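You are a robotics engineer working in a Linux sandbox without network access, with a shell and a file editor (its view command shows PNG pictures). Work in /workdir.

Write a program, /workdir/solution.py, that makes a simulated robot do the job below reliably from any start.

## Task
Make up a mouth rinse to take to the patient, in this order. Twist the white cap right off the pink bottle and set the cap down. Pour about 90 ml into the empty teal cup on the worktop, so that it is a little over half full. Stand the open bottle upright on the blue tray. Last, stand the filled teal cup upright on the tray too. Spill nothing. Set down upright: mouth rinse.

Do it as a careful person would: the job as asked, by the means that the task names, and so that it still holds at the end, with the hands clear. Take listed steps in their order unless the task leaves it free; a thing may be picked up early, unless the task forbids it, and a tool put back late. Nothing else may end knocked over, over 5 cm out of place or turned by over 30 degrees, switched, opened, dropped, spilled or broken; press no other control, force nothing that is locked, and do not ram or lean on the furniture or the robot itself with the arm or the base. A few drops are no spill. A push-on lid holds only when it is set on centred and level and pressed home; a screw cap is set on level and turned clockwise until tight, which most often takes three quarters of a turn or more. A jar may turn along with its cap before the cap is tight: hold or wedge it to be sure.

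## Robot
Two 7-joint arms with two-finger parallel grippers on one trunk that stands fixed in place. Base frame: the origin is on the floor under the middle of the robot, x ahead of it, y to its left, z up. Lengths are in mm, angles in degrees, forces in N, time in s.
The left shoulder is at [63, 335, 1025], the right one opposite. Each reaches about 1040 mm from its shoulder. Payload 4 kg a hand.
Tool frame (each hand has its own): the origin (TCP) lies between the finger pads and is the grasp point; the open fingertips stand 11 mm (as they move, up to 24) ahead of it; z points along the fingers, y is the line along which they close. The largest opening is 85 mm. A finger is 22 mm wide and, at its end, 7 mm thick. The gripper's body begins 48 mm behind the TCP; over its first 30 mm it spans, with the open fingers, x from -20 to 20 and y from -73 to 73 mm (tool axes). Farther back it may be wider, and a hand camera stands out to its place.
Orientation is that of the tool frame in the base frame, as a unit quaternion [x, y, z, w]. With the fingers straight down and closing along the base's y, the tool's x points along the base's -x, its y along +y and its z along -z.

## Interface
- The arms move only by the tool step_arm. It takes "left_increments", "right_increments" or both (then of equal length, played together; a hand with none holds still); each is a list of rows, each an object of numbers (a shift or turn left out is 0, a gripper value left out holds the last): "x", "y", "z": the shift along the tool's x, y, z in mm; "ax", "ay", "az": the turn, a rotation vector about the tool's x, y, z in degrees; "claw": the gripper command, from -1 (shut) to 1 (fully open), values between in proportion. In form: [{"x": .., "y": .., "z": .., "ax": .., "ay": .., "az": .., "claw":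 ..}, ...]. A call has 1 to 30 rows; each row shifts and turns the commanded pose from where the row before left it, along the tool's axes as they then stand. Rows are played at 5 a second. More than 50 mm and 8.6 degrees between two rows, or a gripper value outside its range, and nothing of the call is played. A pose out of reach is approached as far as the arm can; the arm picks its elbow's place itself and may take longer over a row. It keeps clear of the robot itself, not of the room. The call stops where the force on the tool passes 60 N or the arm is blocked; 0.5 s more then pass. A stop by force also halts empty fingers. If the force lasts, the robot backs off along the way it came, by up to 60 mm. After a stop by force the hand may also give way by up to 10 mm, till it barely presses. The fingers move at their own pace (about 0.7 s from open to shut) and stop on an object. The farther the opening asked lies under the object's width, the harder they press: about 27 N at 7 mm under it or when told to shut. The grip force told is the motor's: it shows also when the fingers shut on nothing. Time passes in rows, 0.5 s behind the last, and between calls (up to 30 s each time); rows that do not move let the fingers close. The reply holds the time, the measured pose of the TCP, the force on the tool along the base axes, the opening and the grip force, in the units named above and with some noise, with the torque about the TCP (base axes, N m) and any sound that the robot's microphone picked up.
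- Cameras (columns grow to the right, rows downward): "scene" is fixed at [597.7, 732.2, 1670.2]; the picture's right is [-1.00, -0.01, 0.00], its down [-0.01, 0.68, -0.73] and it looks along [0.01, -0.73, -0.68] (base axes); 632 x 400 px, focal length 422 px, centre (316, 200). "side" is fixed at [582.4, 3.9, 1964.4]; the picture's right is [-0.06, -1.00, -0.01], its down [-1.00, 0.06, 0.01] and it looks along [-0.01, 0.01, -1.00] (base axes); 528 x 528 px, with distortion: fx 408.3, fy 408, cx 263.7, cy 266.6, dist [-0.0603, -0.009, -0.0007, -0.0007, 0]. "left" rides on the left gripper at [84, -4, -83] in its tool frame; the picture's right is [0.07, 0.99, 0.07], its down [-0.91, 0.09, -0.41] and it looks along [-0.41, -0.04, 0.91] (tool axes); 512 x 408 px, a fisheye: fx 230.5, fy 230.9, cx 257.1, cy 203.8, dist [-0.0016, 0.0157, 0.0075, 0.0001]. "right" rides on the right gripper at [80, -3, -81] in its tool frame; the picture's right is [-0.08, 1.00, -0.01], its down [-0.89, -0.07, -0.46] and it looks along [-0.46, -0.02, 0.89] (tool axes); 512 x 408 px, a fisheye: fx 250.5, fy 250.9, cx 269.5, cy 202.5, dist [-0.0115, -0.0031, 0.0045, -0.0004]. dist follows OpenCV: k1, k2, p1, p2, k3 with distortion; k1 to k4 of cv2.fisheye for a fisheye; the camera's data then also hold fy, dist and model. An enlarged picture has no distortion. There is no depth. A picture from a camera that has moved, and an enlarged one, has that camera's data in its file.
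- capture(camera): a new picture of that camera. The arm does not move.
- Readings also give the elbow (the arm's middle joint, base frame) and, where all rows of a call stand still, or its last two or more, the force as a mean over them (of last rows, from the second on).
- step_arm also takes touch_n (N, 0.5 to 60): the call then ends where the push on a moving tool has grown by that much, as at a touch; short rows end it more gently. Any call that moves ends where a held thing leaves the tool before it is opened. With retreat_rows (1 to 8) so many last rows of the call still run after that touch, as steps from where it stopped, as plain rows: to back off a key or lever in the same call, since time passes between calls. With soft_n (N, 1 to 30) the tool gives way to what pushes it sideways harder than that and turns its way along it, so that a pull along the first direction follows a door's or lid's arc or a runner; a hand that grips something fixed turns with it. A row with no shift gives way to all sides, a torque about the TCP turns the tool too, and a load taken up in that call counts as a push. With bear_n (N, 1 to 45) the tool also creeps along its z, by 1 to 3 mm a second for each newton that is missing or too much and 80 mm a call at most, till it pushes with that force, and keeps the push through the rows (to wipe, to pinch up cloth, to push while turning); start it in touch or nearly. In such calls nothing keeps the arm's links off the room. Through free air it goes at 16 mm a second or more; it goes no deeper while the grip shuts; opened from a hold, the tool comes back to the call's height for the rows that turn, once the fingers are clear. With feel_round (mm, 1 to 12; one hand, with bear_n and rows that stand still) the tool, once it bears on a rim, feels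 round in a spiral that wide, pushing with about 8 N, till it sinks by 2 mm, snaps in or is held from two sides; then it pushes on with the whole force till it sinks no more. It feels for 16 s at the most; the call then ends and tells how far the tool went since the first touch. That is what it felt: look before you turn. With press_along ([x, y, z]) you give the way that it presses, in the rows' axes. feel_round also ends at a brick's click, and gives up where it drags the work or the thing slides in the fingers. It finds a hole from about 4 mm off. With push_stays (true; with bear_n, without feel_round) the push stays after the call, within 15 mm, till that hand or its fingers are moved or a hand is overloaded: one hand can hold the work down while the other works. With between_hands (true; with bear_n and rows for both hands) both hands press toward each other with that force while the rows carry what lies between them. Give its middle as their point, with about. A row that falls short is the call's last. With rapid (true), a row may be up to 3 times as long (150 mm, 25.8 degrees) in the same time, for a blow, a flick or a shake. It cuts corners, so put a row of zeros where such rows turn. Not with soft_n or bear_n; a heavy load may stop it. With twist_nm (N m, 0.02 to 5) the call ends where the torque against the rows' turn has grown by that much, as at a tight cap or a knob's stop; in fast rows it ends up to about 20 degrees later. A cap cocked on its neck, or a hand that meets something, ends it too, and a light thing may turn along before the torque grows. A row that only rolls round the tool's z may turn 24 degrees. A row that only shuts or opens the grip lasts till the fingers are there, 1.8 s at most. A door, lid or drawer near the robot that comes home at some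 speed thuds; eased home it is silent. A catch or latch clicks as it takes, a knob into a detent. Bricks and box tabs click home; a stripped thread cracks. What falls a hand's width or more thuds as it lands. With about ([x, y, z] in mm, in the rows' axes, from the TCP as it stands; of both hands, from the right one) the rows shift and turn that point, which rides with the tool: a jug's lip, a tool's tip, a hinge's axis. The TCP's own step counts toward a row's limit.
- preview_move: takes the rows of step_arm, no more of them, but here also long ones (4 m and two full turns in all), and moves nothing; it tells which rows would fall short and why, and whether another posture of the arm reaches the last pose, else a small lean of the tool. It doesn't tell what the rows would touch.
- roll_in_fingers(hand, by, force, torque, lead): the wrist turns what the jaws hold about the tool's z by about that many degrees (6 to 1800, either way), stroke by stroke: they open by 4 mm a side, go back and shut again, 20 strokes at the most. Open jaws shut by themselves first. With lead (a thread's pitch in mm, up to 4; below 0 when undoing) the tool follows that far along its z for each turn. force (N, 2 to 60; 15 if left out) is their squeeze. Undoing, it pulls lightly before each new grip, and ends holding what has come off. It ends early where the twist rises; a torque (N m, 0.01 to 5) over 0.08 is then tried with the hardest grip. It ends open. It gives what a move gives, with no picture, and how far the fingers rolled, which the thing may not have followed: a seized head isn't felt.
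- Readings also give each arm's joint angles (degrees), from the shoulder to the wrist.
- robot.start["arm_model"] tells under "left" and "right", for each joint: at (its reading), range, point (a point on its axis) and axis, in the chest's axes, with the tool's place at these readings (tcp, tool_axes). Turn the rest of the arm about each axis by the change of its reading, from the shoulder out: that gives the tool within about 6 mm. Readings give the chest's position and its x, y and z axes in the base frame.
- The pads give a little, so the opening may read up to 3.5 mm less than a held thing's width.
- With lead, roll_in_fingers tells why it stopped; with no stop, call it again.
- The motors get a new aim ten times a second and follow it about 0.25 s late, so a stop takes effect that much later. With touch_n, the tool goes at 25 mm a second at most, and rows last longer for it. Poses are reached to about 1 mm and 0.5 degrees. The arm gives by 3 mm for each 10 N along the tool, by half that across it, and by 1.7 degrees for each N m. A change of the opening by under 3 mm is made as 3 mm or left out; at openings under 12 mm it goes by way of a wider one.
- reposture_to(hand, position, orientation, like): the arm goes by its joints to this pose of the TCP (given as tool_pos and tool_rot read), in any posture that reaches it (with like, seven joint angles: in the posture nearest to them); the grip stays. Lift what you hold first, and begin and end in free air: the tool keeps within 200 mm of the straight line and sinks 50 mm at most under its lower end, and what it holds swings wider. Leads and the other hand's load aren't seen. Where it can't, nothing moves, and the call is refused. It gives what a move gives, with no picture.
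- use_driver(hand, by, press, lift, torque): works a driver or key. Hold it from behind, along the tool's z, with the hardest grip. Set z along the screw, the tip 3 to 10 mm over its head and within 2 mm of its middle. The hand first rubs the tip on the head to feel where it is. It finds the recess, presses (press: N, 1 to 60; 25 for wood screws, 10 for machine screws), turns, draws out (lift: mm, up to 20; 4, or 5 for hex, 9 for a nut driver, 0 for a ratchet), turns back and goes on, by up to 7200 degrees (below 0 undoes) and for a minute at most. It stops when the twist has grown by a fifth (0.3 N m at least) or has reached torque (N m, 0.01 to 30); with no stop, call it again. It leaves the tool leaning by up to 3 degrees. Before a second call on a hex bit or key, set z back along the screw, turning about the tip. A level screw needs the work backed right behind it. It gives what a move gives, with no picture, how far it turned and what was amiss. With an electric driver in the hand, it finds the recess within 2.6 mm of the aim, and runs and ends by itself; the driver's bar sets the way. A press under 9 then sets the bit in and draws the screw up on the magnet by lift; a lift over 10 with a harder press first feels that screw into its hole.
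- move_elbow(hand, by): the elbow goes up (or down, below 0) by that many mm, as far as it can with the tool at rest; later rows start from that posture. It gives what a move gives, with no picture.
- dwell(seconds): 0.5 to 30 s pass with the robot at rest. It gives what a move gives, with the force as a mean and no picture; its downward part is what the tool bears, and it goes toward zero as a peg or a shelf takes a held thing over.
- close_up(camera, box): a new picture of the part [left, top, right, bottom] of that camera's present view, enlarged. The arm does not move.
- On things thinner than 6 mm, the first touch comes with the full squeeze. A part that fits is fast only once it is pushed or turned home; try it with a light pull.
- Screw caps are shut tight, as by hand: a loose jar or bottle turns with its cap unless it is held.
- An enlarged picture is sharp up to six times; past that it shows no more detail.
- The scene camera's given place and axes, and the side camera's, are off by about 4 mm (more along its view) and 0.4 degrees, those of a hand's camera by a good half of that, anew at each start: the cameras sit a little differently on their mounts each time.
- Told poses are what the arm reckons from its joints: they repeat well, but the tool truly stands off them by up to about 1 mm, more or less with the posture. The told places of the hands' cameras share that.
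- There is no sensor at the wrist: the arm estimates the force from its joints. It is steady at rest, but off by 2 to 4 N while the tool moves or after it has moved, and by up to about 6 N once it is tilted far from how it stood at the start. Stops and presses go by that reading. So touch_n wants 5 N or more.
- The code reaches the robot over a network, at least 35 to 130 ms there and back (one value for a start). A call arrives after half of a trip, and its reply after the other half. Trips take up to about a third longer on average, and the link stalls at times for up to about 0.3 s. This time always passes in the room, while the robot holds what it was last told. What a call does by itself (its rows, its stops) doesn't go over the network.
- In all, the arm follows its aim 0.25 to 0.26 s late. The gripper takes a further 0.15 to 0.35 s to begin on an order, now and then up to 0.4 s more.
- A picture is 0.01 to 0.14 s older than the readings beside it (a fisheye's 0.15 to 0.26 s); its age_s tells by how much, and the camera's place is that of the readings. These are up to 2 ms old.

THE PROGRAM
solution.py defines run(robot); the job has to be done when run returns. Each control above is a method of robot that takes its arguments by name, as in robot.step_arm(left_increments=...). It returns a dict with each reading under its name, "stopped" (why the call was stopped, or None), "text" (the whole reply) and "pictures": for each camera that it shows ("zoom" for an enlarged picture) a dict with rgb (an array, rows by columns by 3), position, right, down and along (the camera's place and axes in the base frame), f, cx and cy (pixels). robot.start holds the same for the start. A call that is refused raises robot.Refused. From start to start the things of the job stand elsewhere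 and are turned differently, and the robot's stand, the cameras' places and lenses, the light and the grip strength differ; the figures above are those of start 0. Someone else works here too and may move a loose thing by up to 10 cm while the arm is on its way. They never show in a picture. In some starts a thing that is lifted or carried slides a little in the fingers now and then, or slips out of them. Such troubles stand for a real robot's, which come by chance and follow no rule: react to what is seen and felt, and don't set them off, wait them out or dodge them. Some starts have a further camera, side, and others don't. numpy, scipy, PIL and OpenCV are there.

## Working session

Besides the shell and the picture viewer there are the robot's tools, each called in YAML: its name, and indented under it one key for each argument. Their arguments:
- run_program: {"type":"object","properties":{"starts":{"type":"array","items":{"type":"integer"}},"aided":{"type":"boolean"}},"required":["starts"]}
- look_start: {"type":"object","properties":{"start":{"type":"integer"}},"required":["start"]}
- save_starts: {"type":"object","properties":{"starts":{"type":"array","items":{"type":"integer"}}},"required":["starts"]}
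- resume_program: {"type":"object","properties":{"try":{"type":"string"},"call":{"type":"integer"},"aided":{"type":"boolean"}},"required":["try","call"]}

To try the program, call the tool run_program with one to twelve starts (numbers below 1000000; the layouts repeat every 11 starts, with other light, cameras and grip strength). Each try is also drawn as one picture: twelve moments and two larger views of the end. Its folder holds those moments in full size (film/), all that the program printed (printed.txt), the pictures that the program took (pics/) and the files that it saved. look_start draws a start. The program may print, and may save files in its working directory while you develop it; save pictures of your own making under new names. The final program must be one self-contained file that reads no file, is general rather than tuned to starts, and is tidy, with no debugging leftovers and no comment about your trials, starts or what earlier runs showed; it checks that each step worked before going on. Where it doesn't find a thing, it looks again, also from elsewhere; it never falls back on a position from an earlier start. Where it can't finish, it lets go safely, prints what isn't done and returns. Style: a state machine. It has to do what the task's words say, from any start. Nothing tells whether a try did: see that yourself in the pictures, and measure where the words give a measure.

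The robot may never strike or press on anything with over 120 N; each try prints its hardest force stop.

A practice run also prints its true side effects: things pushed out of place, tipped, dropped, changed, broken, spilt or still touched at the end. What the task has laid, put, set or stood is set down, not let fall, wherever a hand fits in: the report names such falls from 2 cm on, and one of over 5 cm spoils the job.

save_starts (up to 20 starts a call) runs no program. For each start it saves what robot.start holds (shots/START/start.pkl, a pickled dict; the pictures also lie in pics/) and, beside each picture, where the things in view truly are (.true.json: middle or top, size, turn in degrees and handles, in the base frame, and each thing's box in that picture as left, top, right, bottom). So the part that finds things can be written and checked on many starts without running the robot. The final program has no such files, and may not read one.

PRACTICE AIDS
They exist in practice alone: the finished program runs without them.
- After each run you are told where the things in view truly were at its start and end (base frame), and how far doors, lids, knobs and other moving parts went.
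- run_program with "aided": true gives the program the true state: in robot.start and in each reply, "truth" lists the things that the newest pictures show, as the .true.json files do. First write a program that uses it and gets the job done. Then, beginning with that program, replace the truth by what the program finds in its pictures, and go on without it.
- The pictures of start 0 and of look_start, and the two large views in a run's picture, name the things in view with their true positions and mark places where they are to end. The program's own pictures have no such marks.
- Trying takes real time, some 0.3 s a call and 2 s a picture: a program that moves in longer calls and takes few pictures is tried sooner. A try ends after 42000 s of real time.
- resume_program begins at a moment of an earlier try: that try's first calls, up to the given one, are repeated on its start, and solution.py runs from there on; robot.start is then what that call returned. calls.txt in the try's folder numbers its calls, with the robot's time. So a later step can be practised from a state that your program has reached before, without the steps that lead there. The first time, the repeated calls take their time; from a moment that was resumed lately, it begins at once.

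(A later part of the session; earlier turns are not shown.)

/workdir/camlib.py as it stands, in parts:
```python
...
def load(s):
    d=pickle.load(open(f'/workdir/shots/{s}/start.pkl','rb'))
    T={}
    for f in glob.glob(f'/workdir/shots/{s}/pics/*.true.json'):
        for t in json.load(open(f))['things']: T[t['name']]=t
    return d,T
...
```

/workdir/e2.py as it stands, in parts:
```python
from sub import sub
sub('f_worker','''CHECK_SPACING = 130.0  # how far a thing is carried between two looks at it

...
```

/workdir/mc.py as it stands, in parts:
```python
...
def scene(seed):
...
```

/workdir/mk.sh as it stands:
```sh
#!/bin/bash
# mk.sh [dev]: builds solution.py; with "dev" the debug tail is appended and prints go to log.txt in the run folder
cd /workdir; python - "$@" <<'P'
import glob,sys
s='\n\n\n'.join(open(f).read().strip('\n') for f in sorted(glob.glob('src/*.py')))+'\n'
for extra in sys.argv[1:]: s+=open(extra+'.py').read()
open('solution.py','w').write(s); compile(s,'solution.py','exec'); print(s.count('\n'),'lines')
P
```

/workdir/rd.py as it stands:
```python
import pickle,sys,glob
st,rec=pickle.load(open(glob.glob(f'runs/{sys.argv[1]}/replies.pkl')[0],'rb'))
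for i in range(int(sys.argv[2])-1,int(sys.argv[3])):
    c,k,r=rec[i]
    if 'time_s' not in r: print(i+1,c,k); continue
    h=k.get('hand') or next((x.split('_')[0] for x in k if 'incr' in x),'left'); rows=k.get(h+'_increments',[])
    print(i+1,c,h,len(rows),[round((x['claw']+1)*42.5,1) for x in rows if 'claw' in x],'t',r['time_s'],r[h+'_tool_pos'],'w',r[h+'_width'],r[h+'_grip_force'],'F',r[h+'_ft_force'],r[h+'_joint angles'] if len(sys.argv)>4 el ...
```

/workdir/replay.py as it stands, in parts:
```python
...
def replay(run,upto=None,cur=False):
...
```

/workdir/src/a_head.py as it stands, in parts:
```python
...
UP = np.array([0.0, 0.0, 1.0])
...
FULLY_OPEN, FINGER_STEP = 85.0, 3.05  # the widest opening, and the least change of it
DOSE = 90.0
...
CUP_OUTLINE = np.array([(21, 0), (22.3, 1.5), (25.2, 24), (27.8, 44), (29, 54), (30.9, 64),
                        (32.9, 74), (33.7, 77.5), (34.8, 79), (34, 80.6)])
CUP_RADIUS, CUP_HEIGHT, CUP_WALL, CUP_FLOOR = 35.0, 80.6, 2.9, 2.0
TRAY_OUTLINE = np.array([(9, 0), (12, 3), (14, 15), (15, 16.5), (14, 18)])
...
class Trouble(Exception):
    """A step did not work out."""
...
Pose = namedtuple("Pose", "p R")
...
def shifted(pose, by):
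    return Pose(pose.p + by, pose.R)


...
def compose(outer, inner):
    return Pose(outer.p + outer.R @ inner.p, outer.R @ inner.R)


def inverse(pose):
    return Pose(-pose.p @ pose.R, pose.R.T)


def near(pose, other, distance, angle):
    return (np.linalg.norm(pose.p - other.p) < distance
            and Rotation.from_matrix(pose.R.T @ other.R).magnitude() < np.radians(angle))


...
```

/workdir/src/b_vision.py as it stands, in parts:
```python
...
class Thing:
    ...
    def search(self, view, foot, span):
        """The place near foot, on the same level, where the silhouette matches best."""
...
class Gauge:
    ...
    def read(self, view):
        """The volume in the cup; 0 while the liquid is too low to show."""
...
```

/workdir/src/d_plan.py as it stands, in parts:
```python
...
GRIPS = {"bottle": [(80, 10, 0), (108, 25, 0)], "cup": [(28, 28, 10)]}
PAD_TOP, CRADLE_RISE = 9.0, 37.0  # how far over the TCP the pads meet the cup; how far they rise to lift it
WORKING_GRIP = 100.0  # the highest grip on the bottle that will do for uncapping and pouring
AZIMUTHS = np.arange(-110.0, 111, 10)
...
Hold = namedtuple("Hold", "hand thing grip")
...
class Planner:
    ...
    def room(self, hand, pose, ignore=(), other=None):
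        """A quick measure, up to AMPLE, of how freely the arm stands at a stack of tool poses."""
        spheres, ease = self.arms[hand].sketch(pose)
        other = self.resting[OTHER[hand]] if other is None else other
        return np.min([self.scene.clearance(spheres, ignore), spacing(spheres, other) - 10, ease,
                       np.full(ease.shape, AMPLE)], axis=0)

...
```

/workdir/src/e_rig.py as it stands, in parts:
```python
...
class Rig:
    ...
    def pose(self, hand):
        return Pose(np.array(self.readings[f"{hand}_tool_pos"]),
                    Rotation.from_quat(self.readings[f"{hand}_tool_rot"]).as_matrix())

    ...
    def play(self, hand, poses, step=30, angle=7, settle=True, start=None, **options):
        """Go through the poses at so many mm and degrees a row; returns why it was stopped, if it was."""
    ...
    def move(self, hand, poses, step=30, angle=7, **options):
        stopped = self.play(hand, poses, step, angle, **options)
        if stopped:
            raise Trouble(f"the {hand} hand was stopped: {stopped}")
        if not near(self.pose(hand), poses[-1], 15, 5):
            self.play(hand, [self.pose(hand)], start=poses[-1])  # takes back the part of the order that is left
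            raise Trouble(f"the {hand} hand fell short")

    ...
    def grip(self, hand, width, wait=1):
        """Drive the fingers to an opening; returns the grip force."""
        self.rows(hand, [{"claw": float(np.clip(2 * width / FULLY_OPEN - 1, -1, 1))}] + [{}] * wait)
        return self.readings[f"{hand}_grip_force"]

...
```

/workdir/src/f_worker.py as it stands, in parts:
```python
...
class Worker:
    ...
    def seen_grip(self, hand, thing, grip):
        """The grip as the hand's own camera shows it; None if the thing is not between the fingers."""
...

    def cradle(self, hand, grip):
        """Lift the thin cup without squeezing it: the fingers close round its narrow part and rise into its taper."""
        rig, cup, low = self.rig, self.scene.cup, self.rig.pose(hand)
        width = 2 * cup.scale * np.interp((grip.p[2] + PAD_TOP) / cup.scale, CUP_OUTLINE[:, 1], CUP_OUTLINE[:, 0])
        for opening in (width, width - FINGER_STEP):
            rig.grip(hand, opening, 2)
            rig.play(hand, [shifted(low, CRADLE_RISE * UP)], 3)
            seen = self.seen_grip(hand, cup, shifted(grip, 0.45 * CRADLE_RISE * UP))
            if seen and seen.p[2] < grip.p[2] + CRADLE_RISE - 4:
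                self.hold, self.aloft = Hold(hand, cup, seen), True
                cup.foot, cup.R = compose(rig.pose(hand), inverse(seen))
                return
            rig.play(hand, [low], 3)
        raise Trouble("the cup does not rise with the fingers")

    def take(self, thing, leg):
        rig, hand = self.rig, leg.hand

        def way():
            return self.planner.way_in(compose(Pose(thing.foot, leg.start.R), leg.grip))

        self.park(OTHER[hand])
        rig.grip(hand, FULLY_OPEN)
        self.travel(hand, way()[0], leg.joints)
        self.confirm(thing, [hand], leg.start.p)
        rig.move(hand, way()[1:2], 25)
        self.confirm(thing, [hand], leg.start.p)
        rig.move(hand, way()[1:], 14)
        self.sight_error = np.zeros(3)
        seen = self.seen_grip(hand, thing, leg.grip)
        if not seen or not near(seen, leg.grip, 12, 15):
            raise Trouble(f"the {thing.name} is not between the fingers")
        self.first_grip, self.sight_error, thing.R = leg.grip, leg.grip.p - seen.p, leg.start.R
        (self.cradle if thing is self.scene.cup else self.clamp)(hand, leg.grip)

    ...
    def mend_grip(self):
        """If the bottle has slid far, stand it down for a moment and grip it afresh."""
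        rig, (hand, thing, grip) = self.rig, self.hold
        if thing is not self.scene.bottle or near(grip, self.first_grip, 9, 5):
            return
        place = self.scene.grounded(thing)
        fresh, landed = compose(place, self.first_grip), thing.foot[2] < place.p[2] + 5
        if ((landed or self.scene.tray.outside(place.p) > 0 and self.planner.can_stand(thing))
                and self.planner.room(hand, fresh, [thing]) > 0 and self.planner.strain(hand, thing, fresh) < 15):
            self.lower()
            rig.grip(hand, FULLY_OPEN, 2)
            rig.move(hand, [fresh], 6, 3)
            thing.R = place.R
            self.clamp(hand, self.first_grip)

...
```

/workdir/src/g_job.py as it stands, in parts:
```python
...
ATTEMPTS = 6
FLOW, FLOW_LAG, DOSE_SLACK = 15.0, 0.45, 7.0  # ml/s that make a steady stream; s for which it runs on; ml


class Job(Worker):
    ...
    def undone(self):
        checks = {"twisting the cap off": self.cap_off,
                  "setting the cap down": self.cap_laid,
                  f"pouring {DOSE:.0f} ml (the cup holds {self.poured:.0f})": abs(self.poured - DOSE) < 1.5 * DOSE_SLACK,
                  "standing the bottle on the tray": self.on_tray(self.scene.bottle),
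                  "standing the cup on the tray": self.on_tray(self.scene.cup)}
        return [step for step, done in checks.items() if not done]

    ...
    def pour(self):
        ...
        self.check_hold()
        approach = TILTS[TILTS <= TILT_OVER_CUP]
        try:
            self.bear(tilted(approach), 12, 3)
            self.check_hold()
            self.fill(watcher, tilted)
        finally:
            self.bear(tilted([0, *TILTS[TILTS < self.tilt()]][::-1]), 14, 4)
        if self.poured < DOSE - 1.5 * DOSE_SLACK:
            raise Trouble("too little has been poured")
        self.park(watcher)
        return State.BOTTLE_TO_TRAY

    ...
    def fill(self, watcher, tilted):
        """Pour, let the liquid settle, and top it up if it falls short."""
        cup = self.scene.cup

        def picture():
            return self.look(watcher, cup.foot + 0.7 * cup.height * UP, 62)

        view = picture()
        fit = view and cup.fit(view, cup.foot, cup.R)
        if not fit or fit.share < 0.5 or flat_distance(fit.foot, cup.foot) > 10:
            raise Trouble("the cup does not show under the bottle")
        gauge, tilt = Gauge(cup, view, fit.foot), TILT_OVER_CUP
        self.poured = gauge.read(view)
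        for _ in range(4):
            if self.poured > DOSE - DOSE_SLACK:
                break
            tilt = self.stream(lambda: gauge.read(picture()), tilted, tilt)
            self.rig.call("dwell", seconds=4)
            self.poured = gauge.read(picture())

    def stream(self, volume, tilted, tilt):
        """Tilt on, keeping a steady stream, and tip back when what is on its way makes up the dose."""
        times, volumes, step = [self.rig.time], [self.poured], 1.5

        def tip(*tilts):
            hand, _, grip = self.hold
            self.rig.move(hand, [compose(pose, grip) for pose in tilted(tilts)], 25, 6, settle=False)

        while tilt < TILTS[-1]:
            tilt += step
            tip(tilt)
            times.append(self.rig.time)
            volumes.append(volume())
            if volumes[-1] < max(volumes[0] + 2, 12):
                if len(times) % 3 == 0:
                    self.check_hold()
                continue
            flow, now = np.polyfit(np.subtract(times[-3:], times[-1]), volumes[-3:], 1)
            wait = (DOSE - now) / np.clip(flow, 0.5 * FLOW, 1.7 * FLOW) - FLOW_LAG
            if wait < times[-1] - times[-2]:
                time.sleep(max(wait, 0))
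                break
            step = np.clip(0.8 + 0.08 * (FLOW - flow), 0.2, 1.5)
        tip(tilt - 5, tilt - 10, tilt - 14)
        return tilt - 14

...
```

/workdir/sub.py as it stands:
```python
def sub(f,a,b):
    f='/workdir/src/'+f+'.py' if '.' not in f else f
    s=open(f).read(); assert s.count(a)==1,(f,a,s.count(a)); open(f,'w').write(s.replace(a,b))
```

```bash
cd /workdir && grep -E "seen|touch|==|leg" runs/045_start30/log.txt | cut -c1-150 | sed -n 1,52p; python rd.py 045_start30 308 328; cat > t30.py <<'E'
from replay import *
job,ns=replay('045_start30',350)
vs=[v for v in ns['views'] if v.call in (307,310,314,318,322,345)]; print([(v.call,v.file[-12:]) for v in vs])
ims=[cv2.imread(v.file)[:,40:480] for v in vs]
cv2.imwrite('o.png',np.vstack([np.hstack(ims[:3]),np.hstack(ims[3:])]))
E
python t30.py
```

```text
[  0.0 #0] == survey
[ 26.4 #23] == stand_bottle
[ 26.4 #26]  leg bottle right h82 (671,394,887|50) (600,370,887|50) > (600,370,873|50)
[ 44.5 #36]   seen [ 0.6 -0.  81.2] p10.0 sh0.96 had [ 0.  0. 83.] p10.0 w 85.2 0.0  believed-true [-0.9  1.9] z -4.0 tilt 0
[ 48.8 #40]   seen [ 0.3 -0.  82.2] p10.0 sh0.94 had [ 0.  0. 83.] p10.0 w 70.4 35.5 sc:0.3/0.93  believed-true [0.  0.8] z -4.3 tilt 0
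[ 51.6 #43]   seen [-0.2 -0.  82.4] p10.0 sh0.96 had [ 0.  0. 83.] p10.0 w 70.4 36.1 sc:0.5/0.92  believed-true [-0.5 -0. ] z -4.1 tilt 0
[ 55.4 #47]   touch True dz 0.1 [0.9, 1.3, 0.9]
[ 55.4 #47] == uncap
[102.4 #58] == lay_cap
[111.0 #61]   touch True dz 3.0 [0.0, -0.6, 0.8]
[122.9 #70] == offer
[130.7 #75]  leg bottle left h82 (600,369,892|-30) (822,618,892|40) > (822,618,890|40)
[153.9 #85]   seen [-0.4 -0.  82.1] p10.0 sh0.96 had [ 0.   0.  82.5] p10.0 w 85.2 0.1  believed-true [ 1.1 -0.7] z -3.3 tilt 0
[157.6 #89]   seen [-0.5 -0.  82.6] p10.0 sh0.98 had [ 0.   0.  82.5] p10.0 w 68.8 35.4 ri:-0.0/0.98  believed-true [-0.2 -1.2] z -2.0 tilt 0
[160.1 #92]   seen [ 2.4 -0.  87.2] p10.0 sh0.98 had [ 0.   0.  82.5] p10.0 w 68.4 35.1 ri:2.3/0.97  believed-true [ 1.6 -1.7] z 3.1 tilt 3
[161.4 #95]   seen [ 2.3 -0.  87.4] p10.0 sh0.98 had [ 2.4 -0.  87.2] p10.0 w 68.4 35.5 ri:2.1/0.99  believed-true [-0.1 -1.3] z -1.2 tilt 3
[163.9 #98]   seen [ 2.8 -0.  92.2] p14.2 sh0.98 had [ 2.4 -0.  87.2] p14.2 w 68.4 35.2 sc:4.2/0.90  believed-true [ 0.6 -1.8] z 5.4 tilt 5
[167.4 #100]   touch True dz 0.1 [-1.6, -0.8, -1.9]
[173.4 #106]   seen [-2.  -0.  82.5] p10.0 sh0.98 had [ 0.   0.  82.5] p10.0 w 68.4 36.1 sc:-0.3/0.92  believed-true [-0.1 -1.3] z -3.2 tilt 0
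[175.9 #109]   seen [-1.5 -0.  83.2] p10.0 sh0.93 had [ 0.   0.  82.5] p10.0 w 68.4 35.3 sc:0.0/0.82  believed-true [-0.  -2.2] z -3.1 tilt 0
[175.9 #111] == pour
[184.6 #121]   seen [-1.8 -0.  83.2] p10.0 sh0.95 had [ 0.   0.  82.5] p10.0 w 68.4 36.2 sc:-0.2/0.78  believed-true [-0.3 -2. ] z -2.7 tilt 0
[190.2 #124]   seen [ 0.3 -0.  87.9] p10.0 sh0.96 had [ 0.   0.  82.5] p10.0 w 68.4 35.0 si:1.7/0.89  believed-true [ 4.1 -4.7] z 34.1 tilt 50
[192.3 #131]   seen [ 0.3 -0.  86.9] p10.0 sh0.98 had [ 0.3 -0.  87.9] p10.0 w 68.4 35.5 si:1.7/0.94  believed-true [ 0.5 -0.8] z 32.0 tilt 53
[195.5 #139]   seen [ 0.4 -0.  88.4] p10.0 sh0.96 had [ 0.3 -0.  87.9] p10.0 w 68.4 35.8 si:1.7/0.95  believed-true [ 1.5 -1.3] z 35.1 tilt 57
[198.9 #147]   seen [ 0.1 -0.  87.2] p10.0 sh0.98 had [ 0.3 -0.  87.9] p10.0 w 68.4 35.1 si:1.8/0.99  believed-true [ 0.4 -0.5] z 35.7 tilt 62
[202.2 #155]   seen [-0.1 -0.  87.9] p10.0 sh0.96 had [ 0.3 -0.  87.9] p10.0 w 68.4 35.4 si:1.6/0.99  believed-true [ 0.5 -0.5] z 39.2 tilt 66
[205.4 #163]   seen [-0.4 -0.  88. ] p10.0 sh0.98 had [ 0.3 -0.  87.9] p10.0 w 68.4 35.8 si:1.8/0.99  believed-true [ 1.2 -1. ] z 39.3 tilt 71
[208.6 #171]   seen [-0.1 -0.  87.8] p10.0 sh0.98 had [ 0.3 -0.  87.9] p10.0 w 68.4 35.4 si:1.7/0.99  believed-true [ 0.5 -0.5] z 40.4 tilt 75
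[211.8 #179]   seen [-0.1 -0.  87.7] p10.0 sh0.96 had [ 0.3 -0.  87.9] p10.0 w 68.4 35.9 si:1.6/0.99  believed-true [ 0.7 -0.6] z 42.0 tilt 80
[214.9 #187]   seen [-0.6 -0.  87.8] p10.0 sh0.96 had [ 0.3 -0.  87.9] p10.0 w 68.4 35.2 si:1.7/0.99  believed-true [ 0.2 -0.9] z 42.5 tilt 85
[218.3 #195]   seen [-0.4 -0.  88.1] p10.0 sh0.98 had [ 0.3 -0.  87.9] p10.0 w 68.4 35.2 si:1.6/0.99  believed-true [ 1.1 -1.1] z 44.0 tilt 89
[229.8 #210]   seen [-0.2 -0.  88.2] p10.0 sh0.95 had [ 0.3 -0.  87.9] p10.0 w 68.4 35.2 si:1.7/0.99  believed-true [ 0.9 -0.7] z 42.0 tilt 81
[232.9 #218]   seen [-0.  -0.  88.1] p10.0 sh0.96 had [ 0.3 -0.  87.9] p10.0 w 68.4 35.5 si:1.9/0.97  believed-true [ 0.8 -0.4] z 43.4 tilt 86
[236.0 #226]   seen [-0.4 -0.  87.9] p10.0 sh0.98 had [ 0.3 -0.  87.9] p10.0 w 68.4 35.6 si:1.7/0.96  believed-true [ 0.3 -0.6] z 44.6 tilt 90
[255.2 #234] == bottle_to_tray
[255.2 #236]  leg bottle left h87 (821,618,908|40) (576,663,908|10) > (576,663,883|10)
[258.5 #239]   seen [ 4.4 -0.  99. ] p14.9 sh1.00 had [ 0.3 -0.  87.9] p14.9 w 68.4 35.0 sc:4.9/0.85  believed-true [3.6 0.4] z 11.3 tilt 5
[262.6 #241]   touch True dz -1.2 [-0.3, 1.6, 0.1]
[269.3 #247]   seen [ -2.9  -0.  106.7] p10.0 sh1.00 had [ 0.   0.  82.5] p10.0 w 68.8 35.5 sc:-1.3/0.70  believed-true [-1.1 -3.6] z 21.0 tilt 0
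[272.7 #249]   touch True dz -0.7 [0.2, -1.1, 0.9]
[279.3 #255]   seen [  0.8  -0.  101.5] p4.8 sh1.00 had [ 0.   0.  82.5] p4.8 w 68.4 35.8 sc:-5.2/0.64  believed-true [ 1.3 -1.6] z 16.6 tilt 0
[283.2 #257]   touch True dz 0.9 [-0.6, -0.4, 0.0]
[289.8 #263]   seen [-14.4  -0.   83.8] p10.0 sh0.88 had [ 0.   0.  82.5] p10.0 w 69.2 35.0 sc:-0.3/0.89  believed-true [ -9.2 -10. ] z -2.0 tilt 0
[294.1 #265]   touch True dz -1.2 [-0.8, 0.5, 0.2]
[300.6 #271]   seen [ 0.2 -0.  84.1] p10.0 sh0.98 had [ 0.   0.  82.5] p10.0 w 68.8 35.9 sc:-0.0/0.93  believed-true [ 2.1 -0.9] z -1.5 tilt 0
[303.0 #274]   seen [ 3.6 -0.  87.3] p10.0 sh0.98 had [ 0.   0.  82.5] p10.0 w 68.4 34.5 sc:2.0/0.93  believed-true [ 3.2 -0.4] z 3.6 tilt 2
[304.3 #277]   seen [ 3.4 -0.  87.5] p10.0 sh0.98 had [ 3.6 -0.  87.3] p10.0 w 68.4 34.5 sc:2.1/0.94  believed-true [ 0.2 -2.1] z -1.8 tilt 2
[305.8 #280]   seen [ 3.5 -0.  87. ] p10.0 sh0.96 had [ 3.6 -0.  87.3] p10.0 w 68.4 34.3 sc:2.6/0.94  believed-true [-0.3 -1.6] z -1.5 tilt 2
[308.0 #283]   seen [ 0.7 -0.  86.7] p13.1 sh0.98 had [ 3.6 -0.  87.3] p13.1 w 68.4 34.6 sc:3.1/0.96  believed-true [-0.4 -1.9] z -2.6 tilt 2
[310.2 #286]   seen [ 1.  -0.  86.9] p13.1 sh0.96 had [ 0.7 -0.  86.7] p13.1 w 68.4 34.3 sc:-0.5/0.95  believed-true [ 1.4 -0.7] z -2.8 tilt 1
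[311.9 #289]   seen [ 0.8 -0.  87. ] p13.1 sh0.96 had [ 0.7 -0.  86.7] p13.1 w 68.4 34.4 sc:-0.5/0.88  believed-true [ 1.8 -0.8] z -2.1 tilt 1
308 step_arm left 3 [55.7] t 337.9 [894.1, 518.6, 908.2] w 56.0 0.0 F [-1.2, 1.1, -1.8]  
309 step_arm left 14 [] t 341.4 [894.2, 519.1, 944.8] w 56.4 1.1 F [-1.8, 0.2, -2.6]  
310 capture {'camera': 'left'}
311 step_arm left 14 [] t 344.9 [893.9, 519.0, 908.1] w 56.0 0.2 F [-0.2, -1.0, -1.1]  
312 step_arm left 3 [52.7] t 346.1 [893.9, 518.9, 908.1] w 53.2 0.0 F [-0.3, -1.0, -1.0]  
313 step_arm left 14 [] t 349.5 [894.3, 518.8, 945.3] w 53.2 1.3 F [-0.9, 0.8, -3.1]  
314 capture {'camera': 'left'}
315 step_arm left 3 [] t 350.9 [894.0, 519.1, 953.0] w 53.2 1.0 F [-0.9, 0.4, -3.8]  
316 capture {'camera': 'left'}
317 step_arm left 8 [] t 353.2 [778.8, 524.2, 954.6] w 53.2 1.3 F [-0.7, 0.2, -2.0]  
318 capture {'camera': 'left'}
319 step_arm left 2 [] t 354.4 [775.7, 520.9, 959.7] w 53.2 1.0 F [-0.2, -0.3, -2.4]  
320 capture {'camera': 'left'}
321 step_arm left 8 [] t 356.7 [660.9, 525.4, 961.2] w 53.2 0.9 F [0.5, 0.8, -1.6]  
322 capture {'camera': 'left'}
323 capture {'camera': 'left'}
324 step_arm left 4 [] t 359.2 [677.1, 509.3, 961.3] w 53.2 1.4 F [-1.2, 1.3, -1.0]  
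325 step_arm left 3 [] t 360.4 [677.3, 509.6, 945.5] w 53.2 1.1 F [-0.8, 0.4, -1.0]  
326 step_arm left 14 [] t 363.8 [676.6, 508.0, 907.7] w 53.2 1.4 F [-1.6, 1.1, -1.8]  
327 step_arm left 3 [85.0] t 365.8 [676.6, 508.1, 907.8] w 85.2 0.0 F [-1.5, 1.1, -2.0]  
328 step_arm left 16 [] t 369.8 [625.5, 459.9, 1180.0] w 85.2 0.1 F [0.4, 0.9, -1.0]  
CUP_TO_TRAY: the cup has slipped
[(307, '338_left.png'), (310, '342_left.png'), (314, '346_left.png'), (318, '350_left.png'), (322, '354_left.png'), (345, '379_left.png')]
```

View /workdir/o.png

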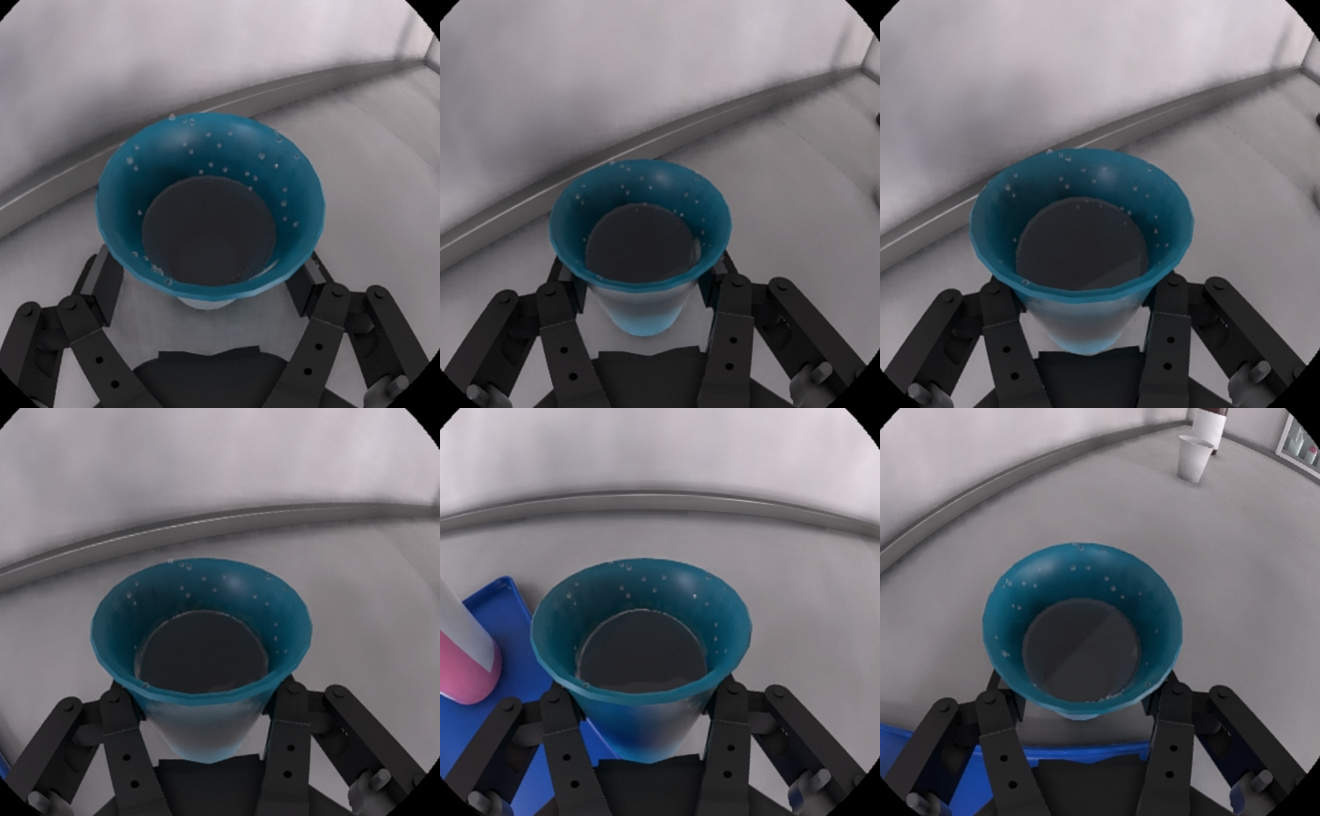

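```bash
cd /workdir && cat > ct.py <<'E'
import glob,re,pickle,sys
rows=[]
for d in sorted(sum((glob.glob(f'runs/{g}') for g in sys.argv[1:]),[])):
    try: L=open(d+'/log.txt').read().split('\n'); st,rec=pickle.load(open(d+'/replies.pkl','rb'))
    except Exception: continue
    for i,l in enumerate(L):
        if 'leg cup' in l:
            n=int(re.search(r'#(\d+)',l)[1]); x,y,az=map(int,re.search(r'\((-?\d+),(-?\d+),\d+\|(-?\d+)\)',l).groups())
            t=[t for c,k,r in rec[n:n+10] for t in r.get('truth') or [] if t['name']=='rinse cup' and abs(t['centre'][0]-x)+abs(t['centre'][1]-y)<30]
            seen=[]
            for m in L[i+1:]:
                if '==' in m or ' leg' in m: break
                if 'seen [' in m: seen.append(m)
            if not t or len(seen)<2: continue
            turn=next(v for k,v in t[0].items() if 'turn' in k or 'yaw' in k)
            g=lambda m:[float(v) for v in re.search(r'seen \[(.*?)\]',m)[1].split()]
            rows.append((round((turn-az)%36),d[5:],l.split()[-5 if 0 else 4 if l[1]!=' ' else 5],'x %.0f..%.0f'%(min(g(m)[0] for m in seen[1:]),max(g(m)[0] for m in seen[1:])),'z %.0f..%.0f'%(g(seen[1])[2],g(seen[-1])[2]),'sh',re.search(r'sh(\S+)',seen[0])[1],re.search(r'sh(\S+)',seen[1])[1],min(re.search(r'sh(\S+)',m)[1] for m in seen[1:]),'tilt',[int(m.split()[-1]) for m in seen[1:]][::2]))
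for r in sorted(rows): print(*r)
E
python ct.py '03[789]*' '04[145]*'
```

```text
2 045_start42 left x -12..-9 z 49..47 sh 0.92 0.87 0.80 tilt [5, 5, 5, 5]
3 037_start10 right x -11..-7 z 45..41 sh 0.77 0.81 0.78 tilt [8, 2]
3 037_start4 left x -10..-9 z 41..41 sh 0.88 0.91 0.91 tilt [1, 1]
3 037_start8 left x -13..-10 z 52..50 sh 0.90 0.83 0.78 tilt [6, 4]
3 038_start15 left x -11..-10 z 41..44 sh 0.84 0.86 0.86 tilt [1, 3]
3 039_start19 left x -10..-9 z 44..45 sh 0.84 0.95 0.91 tilt [0, 1, 1]
3 039_start21 right x -12..-11 z 43..42 sh 0.85 0.90 0.89 tilt [3, 3, 3]
3 041_start26 left x -12..-11 z 49..51 sh 0.87 0.91 0.86 tilt [3, 3, 4]
3 041_start30 left x -17..-7 z 58..45 sh 0.90 0.74 0.56 tilt [11, 10, 14, 14]
3 041_start32 right x -14..-11 z 50..51 sh 0.91 0.91 0.73 tilt [6, 8, 8]
3 044_start4 left x -11..-10 z 39..40 sh 0.87 0.93 0.85 tilt [0, 1, 1]
3 045_start30 left x -20..-9 z 64..55 sh 0.86 0.45 0.40 tilt [14, 17, 18]
3 045_start37 left x -16..-15 z 53..54 sh 0.85 0.72 0.64 tilt [9, 9, 9]
3 045_start41 left x -12..-10 z 46..49 sh 0.86 0.94 0.81 tilt [2, 5, 5]
3 045_start43 right x -16..-14 z 54..55 sh 0.82 0.81 0.71 tilt [8, 9, 10]
5 037_start5 right x -11..-10 z 48..47 sh 0.87 0.90 0.89 tilt [2, 3]
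5 039_start16 right x -11..-10 z 43..44 sh 0.80 0.79 0.75 tilt [0, 1, 1]
5 041_start16 right x -12..-11 z 42..43 sh 0.78 0.78 0.77 tilt [0, 0, 1]
5 041_start27 right x -12..-10 z 47..49 sh 0.90 0.96 0.79 tilt [1, 2, 4]
5 044_start16 right x -12..-12 z 43..43 sh 0.78 0.76 0.76 tilt [1, 1, 1]
5 045_start38 right x -11..-10 z 40..40 sh 0.87 0.91 0.90 tilt [1, 1, 1]
9 038_start13 right x -10..-10 z 37..36 sh 0.93 0.92 0.85 tilt [1, 1]
9 039_start24 right x -11..-10 z 40..40 sh 0.91 0.86 0.84 tilt [1, 1, 1]
14 037_start6 right x -10..-10 z 31..30 sh 0.84 0.80 0.80 tilt [0, 0]
14 039_start17 right x -11..-10 z 37..37 sh 0.84 0.90 0.85 tilt [0, 1]
14 041_start28 right x -11..-10 z 36..35 sh 0.89 0.92 0.91 tilt [0, 0]
14 045_start39 right x -10..-10 z 39..39 sh 0.89 0.89 0.89 tilt [1, 2]
19 045_start30 left x -12..-11 z 42..43 sh 0.88 0.87 0.87 tilt [2, 2]
26 038_start11 right x -13..-12 z 44..48 sh 0.84 0.73 0.73 tilt [4, 5]
26 039_start22 right x -12..-11 z 37..38 sh 0.79 0.72 0.72 tilt [2, 3]
26 041_start33 right x -11..-10 z 39..40 sh 0.79 0.76 0.76 tilt [1, 2]
26 044_start11 right x -13..-11 z 43..47 sh 0.81 0.74 0.74 tilt [4, 5]
29 041_start35 right x -13..-11 z 42..43 sh 0.93 0.92 0.81 tilt [4, 4, 4]
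30 037_start7 left x -10..-10 z 36..37 sh 0.86 0.93 0.86 tilt [0, 0]
30 039_start18 left x -11..-10 z 39..41 sh 0.89 0.97 0.93 tilt [1, 2, 2, 2]
30 041_start29 left x -11..-11 z 42..43 sh 0.79 0.77 0.76 tilt [1, 1, 1]
30 044_start29 left x -10..-10 z 40..41 sh 0.78 0.76 0.73 tilt [1, 0, 1, 1]
30 045_start40 left x -10..-9 z 38..38 sh 0.87 0.89 0.87 tilt [1, 0, 0, 1]
31 038_start14 left x -11..-10 z 36..37 sh 0.79 0.79 0.79 tilt [1, 2]
31 041_start25 left x -10..-10 z 44..44 sh 0.92 0.93 0.92 tilt [2, 3, 2, 2]
31 044_start25 left x -10..-9 z 42..43 sh 0.89 0.84 0.84 tilt [2, 2, 2, 2]
31 045_start25 left x -10..-9 z 44..42 sh 0.92 0.93 0.91 tilt [2, 2, 3, 2]
31 045_start36 left x -12..-10 z 46..47 sh 0.87 0.91 0.85 tilt [1, 2, 2, 2]
33 038_start12 right x -10..-9 z 45..46 sh 0.83 0.89 0.79 tilt [2, 3]
33 039_start23 right x -13..-12 z 49..50 sh 0.85 0.86 0.84 tilt [5, 5, 5]
33 041_start34 right x -13..-13 z 50..50 sh 0.86 0.84 0.84 tilt [6, 6, 6]
34 041_start31 right x -14..-13 z 44..44 sh 0.85 0.84 0.81 tilt [4, 4, 5, 5]
```

```bash
cd /workdir
cat > e3.py <<'E'
from sub import sub
s=open('src/f_worker.py').read()
old=s[s.index('    def cradle('):s.index('    def take(')]
sub('f_worker',old,'''    def cradle(self, hand, grip):
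        """Lift the thin cup without squeezing it: the fingers close round its narrow part and rise into its taper.

        A cup that sinks deep between them hangs askew; it is taken again from farther round, then more narrowly.
        """
        rig, cup = self.rig, self.scene.cup
        width = 2 * cup.scale * np.interp((grip.p[2] + PAD_TOP) / cup.scale, CUP_OUTLINE[:, 1], CUP_OUTLINE[:, 0])
        for opening, sink in ((width, CRADLE_SINK), (width, CRADLE_SINK), (width - FINGER_STEP, CRADLE_RISE - 4)):
            low = rig.pose(hand)
            rig.grip(hand, opening, 2)
            rig.play(hand, [shifted(low, CRADLE_RISE * UP)], 3)
            seen = self.seen_grip(hand, cup, shifted(grip, 0.45 * CRADLE_RISE * UP))
            if seen and seen.p[2] < grip.p[2] + sink:
                self.hold, self.first_grip, self.aloft = Hold(hand, cup, seen), seen, True
                cup.foot, cup.R = compose(rig.pose(hand), inverse(seen))
                return
            rig.play(hand, [low], 3)
            rig.grip(hand, FULLY_OPEN, 2)
            seen = self.seen_grip(hand, cup, grip)
            if not seen:
                break
            place = compose(low, inverse(Pose(np.array([*seen.p[:2], grip.p[2]]), grip.R)))
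            ways = [compose(Pose(place.p, turn(UP, angle) @ place.R), grip) for angle in (17, -17, 0)]
            rig.move(hand, [max(ways, key=lambda way: min(self.planner.room(hand, way, [cup]), 10))], 6, 4)
        raise Trouble("the cup does not rise with the fingers")

''')
sub('d_plan','''PAD_TOP, CRADLE_RISE = 9.0, 37.0  # how far over the TCP the pads meet the cup; how far they rise to lift it
''','''PAD_TOP = 9.0  # how far over the TCP the pads meet the cup
CRADLE_RISE, CRADLE_SINK = 37.0, 23.0  # how far the fingers rise to lift the cup; how far it may sink between them
''')
sub('f_worker','''        if thing is not self.scene.bottle or near(grip, self.first_grip, 9, 5):
            return
''','''        if near(grip, self.first_grip, 9, 5):
            return
        if thing is self.scene.cup:
            raise Trouble("the cup has slid in the fingers")
''')
sub('a_head','35.0, 80.6, 2.9, 2.0','35.0, 80.6, 3.2, 2.0')
sub('g_job','''FLOW, FLOW_LAG, DOSE_SLACK = 15.0, 0.45, 7.0  # ml/s that make a steady stream; s for which it runs on; ml
''','''FLOW, FLOW_LAG = 15.0, 0.48  # ml/s that make a steady stream; s for which it runs on
TOP_UP, DOSE_SLACK = 6.0, 12.0  # the shortfall that is topped up; how far off the dose may end
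''')
sub('g_job','abs(self.poured - DOSE) < 1.5 * DOSE_SLACK','abs(self.poured - DOSE) < DOSE_SLACK')
sub('g_job','if self.poured < DOSE - 1.5 * DOSE_SLACK','if self.poured < DOSE - DOSE_SLACK')
sub('g_job','if self.poured > DOSE - DOSE_SLACK','if self.poured > DOSE - TOP_UP')
sub('g_job','''            flow, now = np.polyfit(np.subtract(times[-3:], times[-1]), volumes[-3:], 1)
''','''            shown = [(t - times[-1], v) for t, v in zip(times[-3:], volumes[-3:]) if v > 0]
            flow, now = np.polyfit(*zip(*shown), 1) if len(shown) > 1 else (volumes[-1] / 2, volumes[-1])
''')
E
python e3.py; cat dump.py; ./mk.sh dev dump
```

```text
def _dump(job):
    cup=job.scene.cup; rig=job.rig
    leg=job.planner.leg(cup,lambda hand,grip:job.planner.set_downs(hand,cup,grip,cup.foot[None],np.zeros(1)))
    job.take(cup,leg); h=leg.hand
    p=shifted(rig.pose(h),250*UP); sp=job.planner.free_spots(90)[0]; sp=sp[np.argmin(flat_distance(sp,p.p)+.7*flat_distance(sp,rig.arms[h].shoulder))]
    q=Pose(np.array([*sp[:2],p.p[2]]),p.R); rig.play(h,[p,q],15); p=q
    rig.play(h,[Pose(p.p,turn(p.R[:,2]*(1,1,0),140)@p.R)],10,5); rig.call('dwell',seconds=4)
_run=run
def run(robot):
    _run(robot)
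    if _J['j'].on_tray(_J['j'].scene.cup):
        try: _dump(_J['j'])
        except Exception as e: print('dump failed',e)
1936 lines
```

run_program:
  starts: [30,37,43,44,45,46,47,48,49,50,51,52]
  aided: true

```text
start 30: the simulator could not run this start; take another

start 37: the simulator could not run this start; take another

start 43: the simulator could not run this start; take another

start 44: the simulator could not run this start; take another

start 45: the simulator could not run this start; take another

start 46: the simulator could not run this start; take another

start 47: the simulator could not run this start; take another

start 48: the simulator could not run this start; take another

start 49: the simulator could not run this start; take another

start 50: the simulator could not run this start; take another

start 51: the simulator could not run this start; take another

start 52: the simulator could not run this start; take another
```

```bash
cd /workdir; df -h . /tmp | cat; du -sh runs; ls runs | tail -5; ls runs/046* 2>/dev/null | head; free -m; ps aux --sort=-%mem | head -5 | cut -c1-150; python -c "import solution"
```

```text
Filesystem      Size  Used Avail Use% Mounted on
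/dev/vda        252G  5.0G   77G   7% /
/dev/vda        252G  5.0G   77G   7% /
3.4G	runs
046_start48
046_start49
046_start50
046_start51
046_start52
runs/046_start30:
log.txt
pics
printed.txt
solution.py

runs/046_start37:
log.txt
pics
printed.txt
               total        used        free      shared  buff/cache   available
Mem:            3983         351        3390          13         486        3632
Swap:              0           0           0
USER       PID %CPU %MEM    VSZ   RSS TTY      STAT START   TIME COMMAND
root         1  0.2  0.3  66596 14360 ?        S<Ll 02:33   2:29 /process_api --firecracker-init --addr 0.0.0.0:2024 --max-ws-buffer-size 32768 --bloc
agent      452  0.0  0.1   6064  5088 ?        Ss   02:33   0:00 bash /dev/fd/3
agent     9167  0.0  0.1   7112  4228 ?        R    18:39   0:00 ps aux --sort=-%mem
```

```bash
cd /workdir && for d in runs/046*; do echo "$d $(ls $d/pics | wc -l) | $(tail -1 $d/log.txt | cut -c1-100) | $(head -c 300 $d/printed.txt)"; done
```

```text
runs/046_start30 94 | [159.2 #92]   seen [-0.5 -0.  82.6] p10.0 sh0.98 had [ 0.   0.  82.6] p10.0 w 68.4 35.4 ri:-0.4/0.98 | OFFER: reposture_to was refused: it found no way there; nothing moved
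runs/046_start37 170 | [155.9 #142]   seen [-1.7 -0.  80.6] p10.0 sh0.91 had [ 0.   0.  80.8] p10.0 w 68.9 48.6 si:0.1/0.95 | 
runs/046_start43 198 | [172.4 #166]   seen [ 0.2 -0.  86.2] p13.5 sh0.90 had [ 0.6 -0.  85.8] p13.5 w 65.5 40.1 si:-0.7/1.0 | 
runs/046_start44 178 | [168.0 #150]   seen [-2.5 -0.  85.3] p10.0 sh0.94 had [-1.7 -0.  85.2] p10.0 w 68.8 59.7 sc:0.5/0.74 | 
runs/046_start45 140 | [156.1 #121]   seen [-1.5  0.  83. ] p10.0 sh0.93 had [ 0.   0.  82.5] p10.0 w 70.0 83.9 si:-0.4/1.0 | 
runs/046_start46 188 | [176.7 #159]   seen [ 1.4  0.  79.7] p10.0 sh0.92 had [ 1.8  0.  79.2] p10.0 w 67.6 67.8 si:0.0/1.00 | 
runs/046_start47 178 | [159.4 #149]   seen [-0.6 -0.  80.6] p10.0 sh0.87 had [ 0.   0.  78.6] p10.0 w 66.1 39.4 si:-0.0/1.0 | 
runs/046_start48 204 | [169.6 #169]   seen [-0.4 -0.  80.3] p10.0 sh0.92 had [-0.7 -0.  81.3] p10.0 w 68.9 35.1 si:-0.3/1.0 | 
runs/046_start49 144 | [160.5 #120]   seen [-0.7 -0.  80.3] p10.0 sh0.98 had [ 0.   0.  81.6] p10.0 w 67.3 82.0 si:0.2/0.99 | 
runs/046_start50 196 | [201.7 #170]   seen [-0.9  0.  81.8] p10.0 sh0.94 had [ 0.   0.  81.2] p10.0 w 68.3 45.2 si:0.5/0.94 | 
runs/046_start51 200 | [178.2 #165]   seen [-1.  -0.  78.1] p10.0 sh0.96 had [ 0.   0.  78.5] p10.0 w 65.5 32.2 sc:0.4/0.99 | 
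runs/046_start52 192 | [185.0 #163]   seen [-1.9 -0.  83.3] p10.0 sh0.91 had [ 0.   0.  82.5] p10.0 w 70.4 92.7 si:-0.3/0.9 | 
```

```bash
cd /workdir; tail -14 runs/046_start30/log.txt | cut -c1-170; rm -rf runs/01[3-9]* runs/02* runs/03[0-6]*; du -sh runs
```

```text
[ 93.4 #54] STOP roll_in_fingers it has come off its thread and is still held
[ 93.4 #54] roll ['fingers rolled: -350.0', 'strokes: 3', 'stopped: it has come off its thread and is still held'] [[-0.1, 0.4, -1.8], [1.2, 1.4, 2.2]]
[102.7 #58] == lay_cap
[111.3 #61]   touch True dz 3.7 [0.6, 0.3, -0.1]
[123.2 #70]  cap [390. 640. 901.] [390.0, 640.0, 890.0] [array([391.58109845, 641.88816912, 877.32287992]), array([395.58109845, 639.88816912, 877.32287992]), None]
[123.2 #70] == offer
[130.7 #75]  loc bottle [599.3 369.9 877.3] s1.032 ri:0.63  err [0.3 0.9] foot -4.7 top -2.6 tilt 0
[130.7 #75]  leg bottle left h82 (599,370,891|-30) (822,618,891|40) > (822,618,889|40)
[138.5 #77] == offer
[138.5 #80]  leg bottle left h82 (599,370,891|-30) (822,618,891|40) > (822,618,889|40)
[150.5 #84]  loc bottle [600.4 369.3 877.8] s1.032 le:0.69  err [1.4 0.3] foot -4.2 top -2.1 tilt 0
[153.1 #86]  loc bottle [600.1 368.8 878.5] s1.031 le:0.95  err [ 1.1 -0.2] foot -3.5 top -1.7 tilt 0
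[155.5 #88]   seen [-0.5  0.  83.4] p10.0 sh0.98 had [ 0.   0.  82.6] p10.0 w 85.2 0.0  believed-true [ 2.  -0.2] z -2.5 tilt 0
[159.2 #92]   seen [-0.5 -0.  82.6] p10.0 sh0.98 had [ 0.   0.  82.6] p10.0 w 68.4 35.4 ri:-0.4/0.98  believed-true [ 0.3 -1.2] z -1.8 tilt 0
3.1G	runs
```

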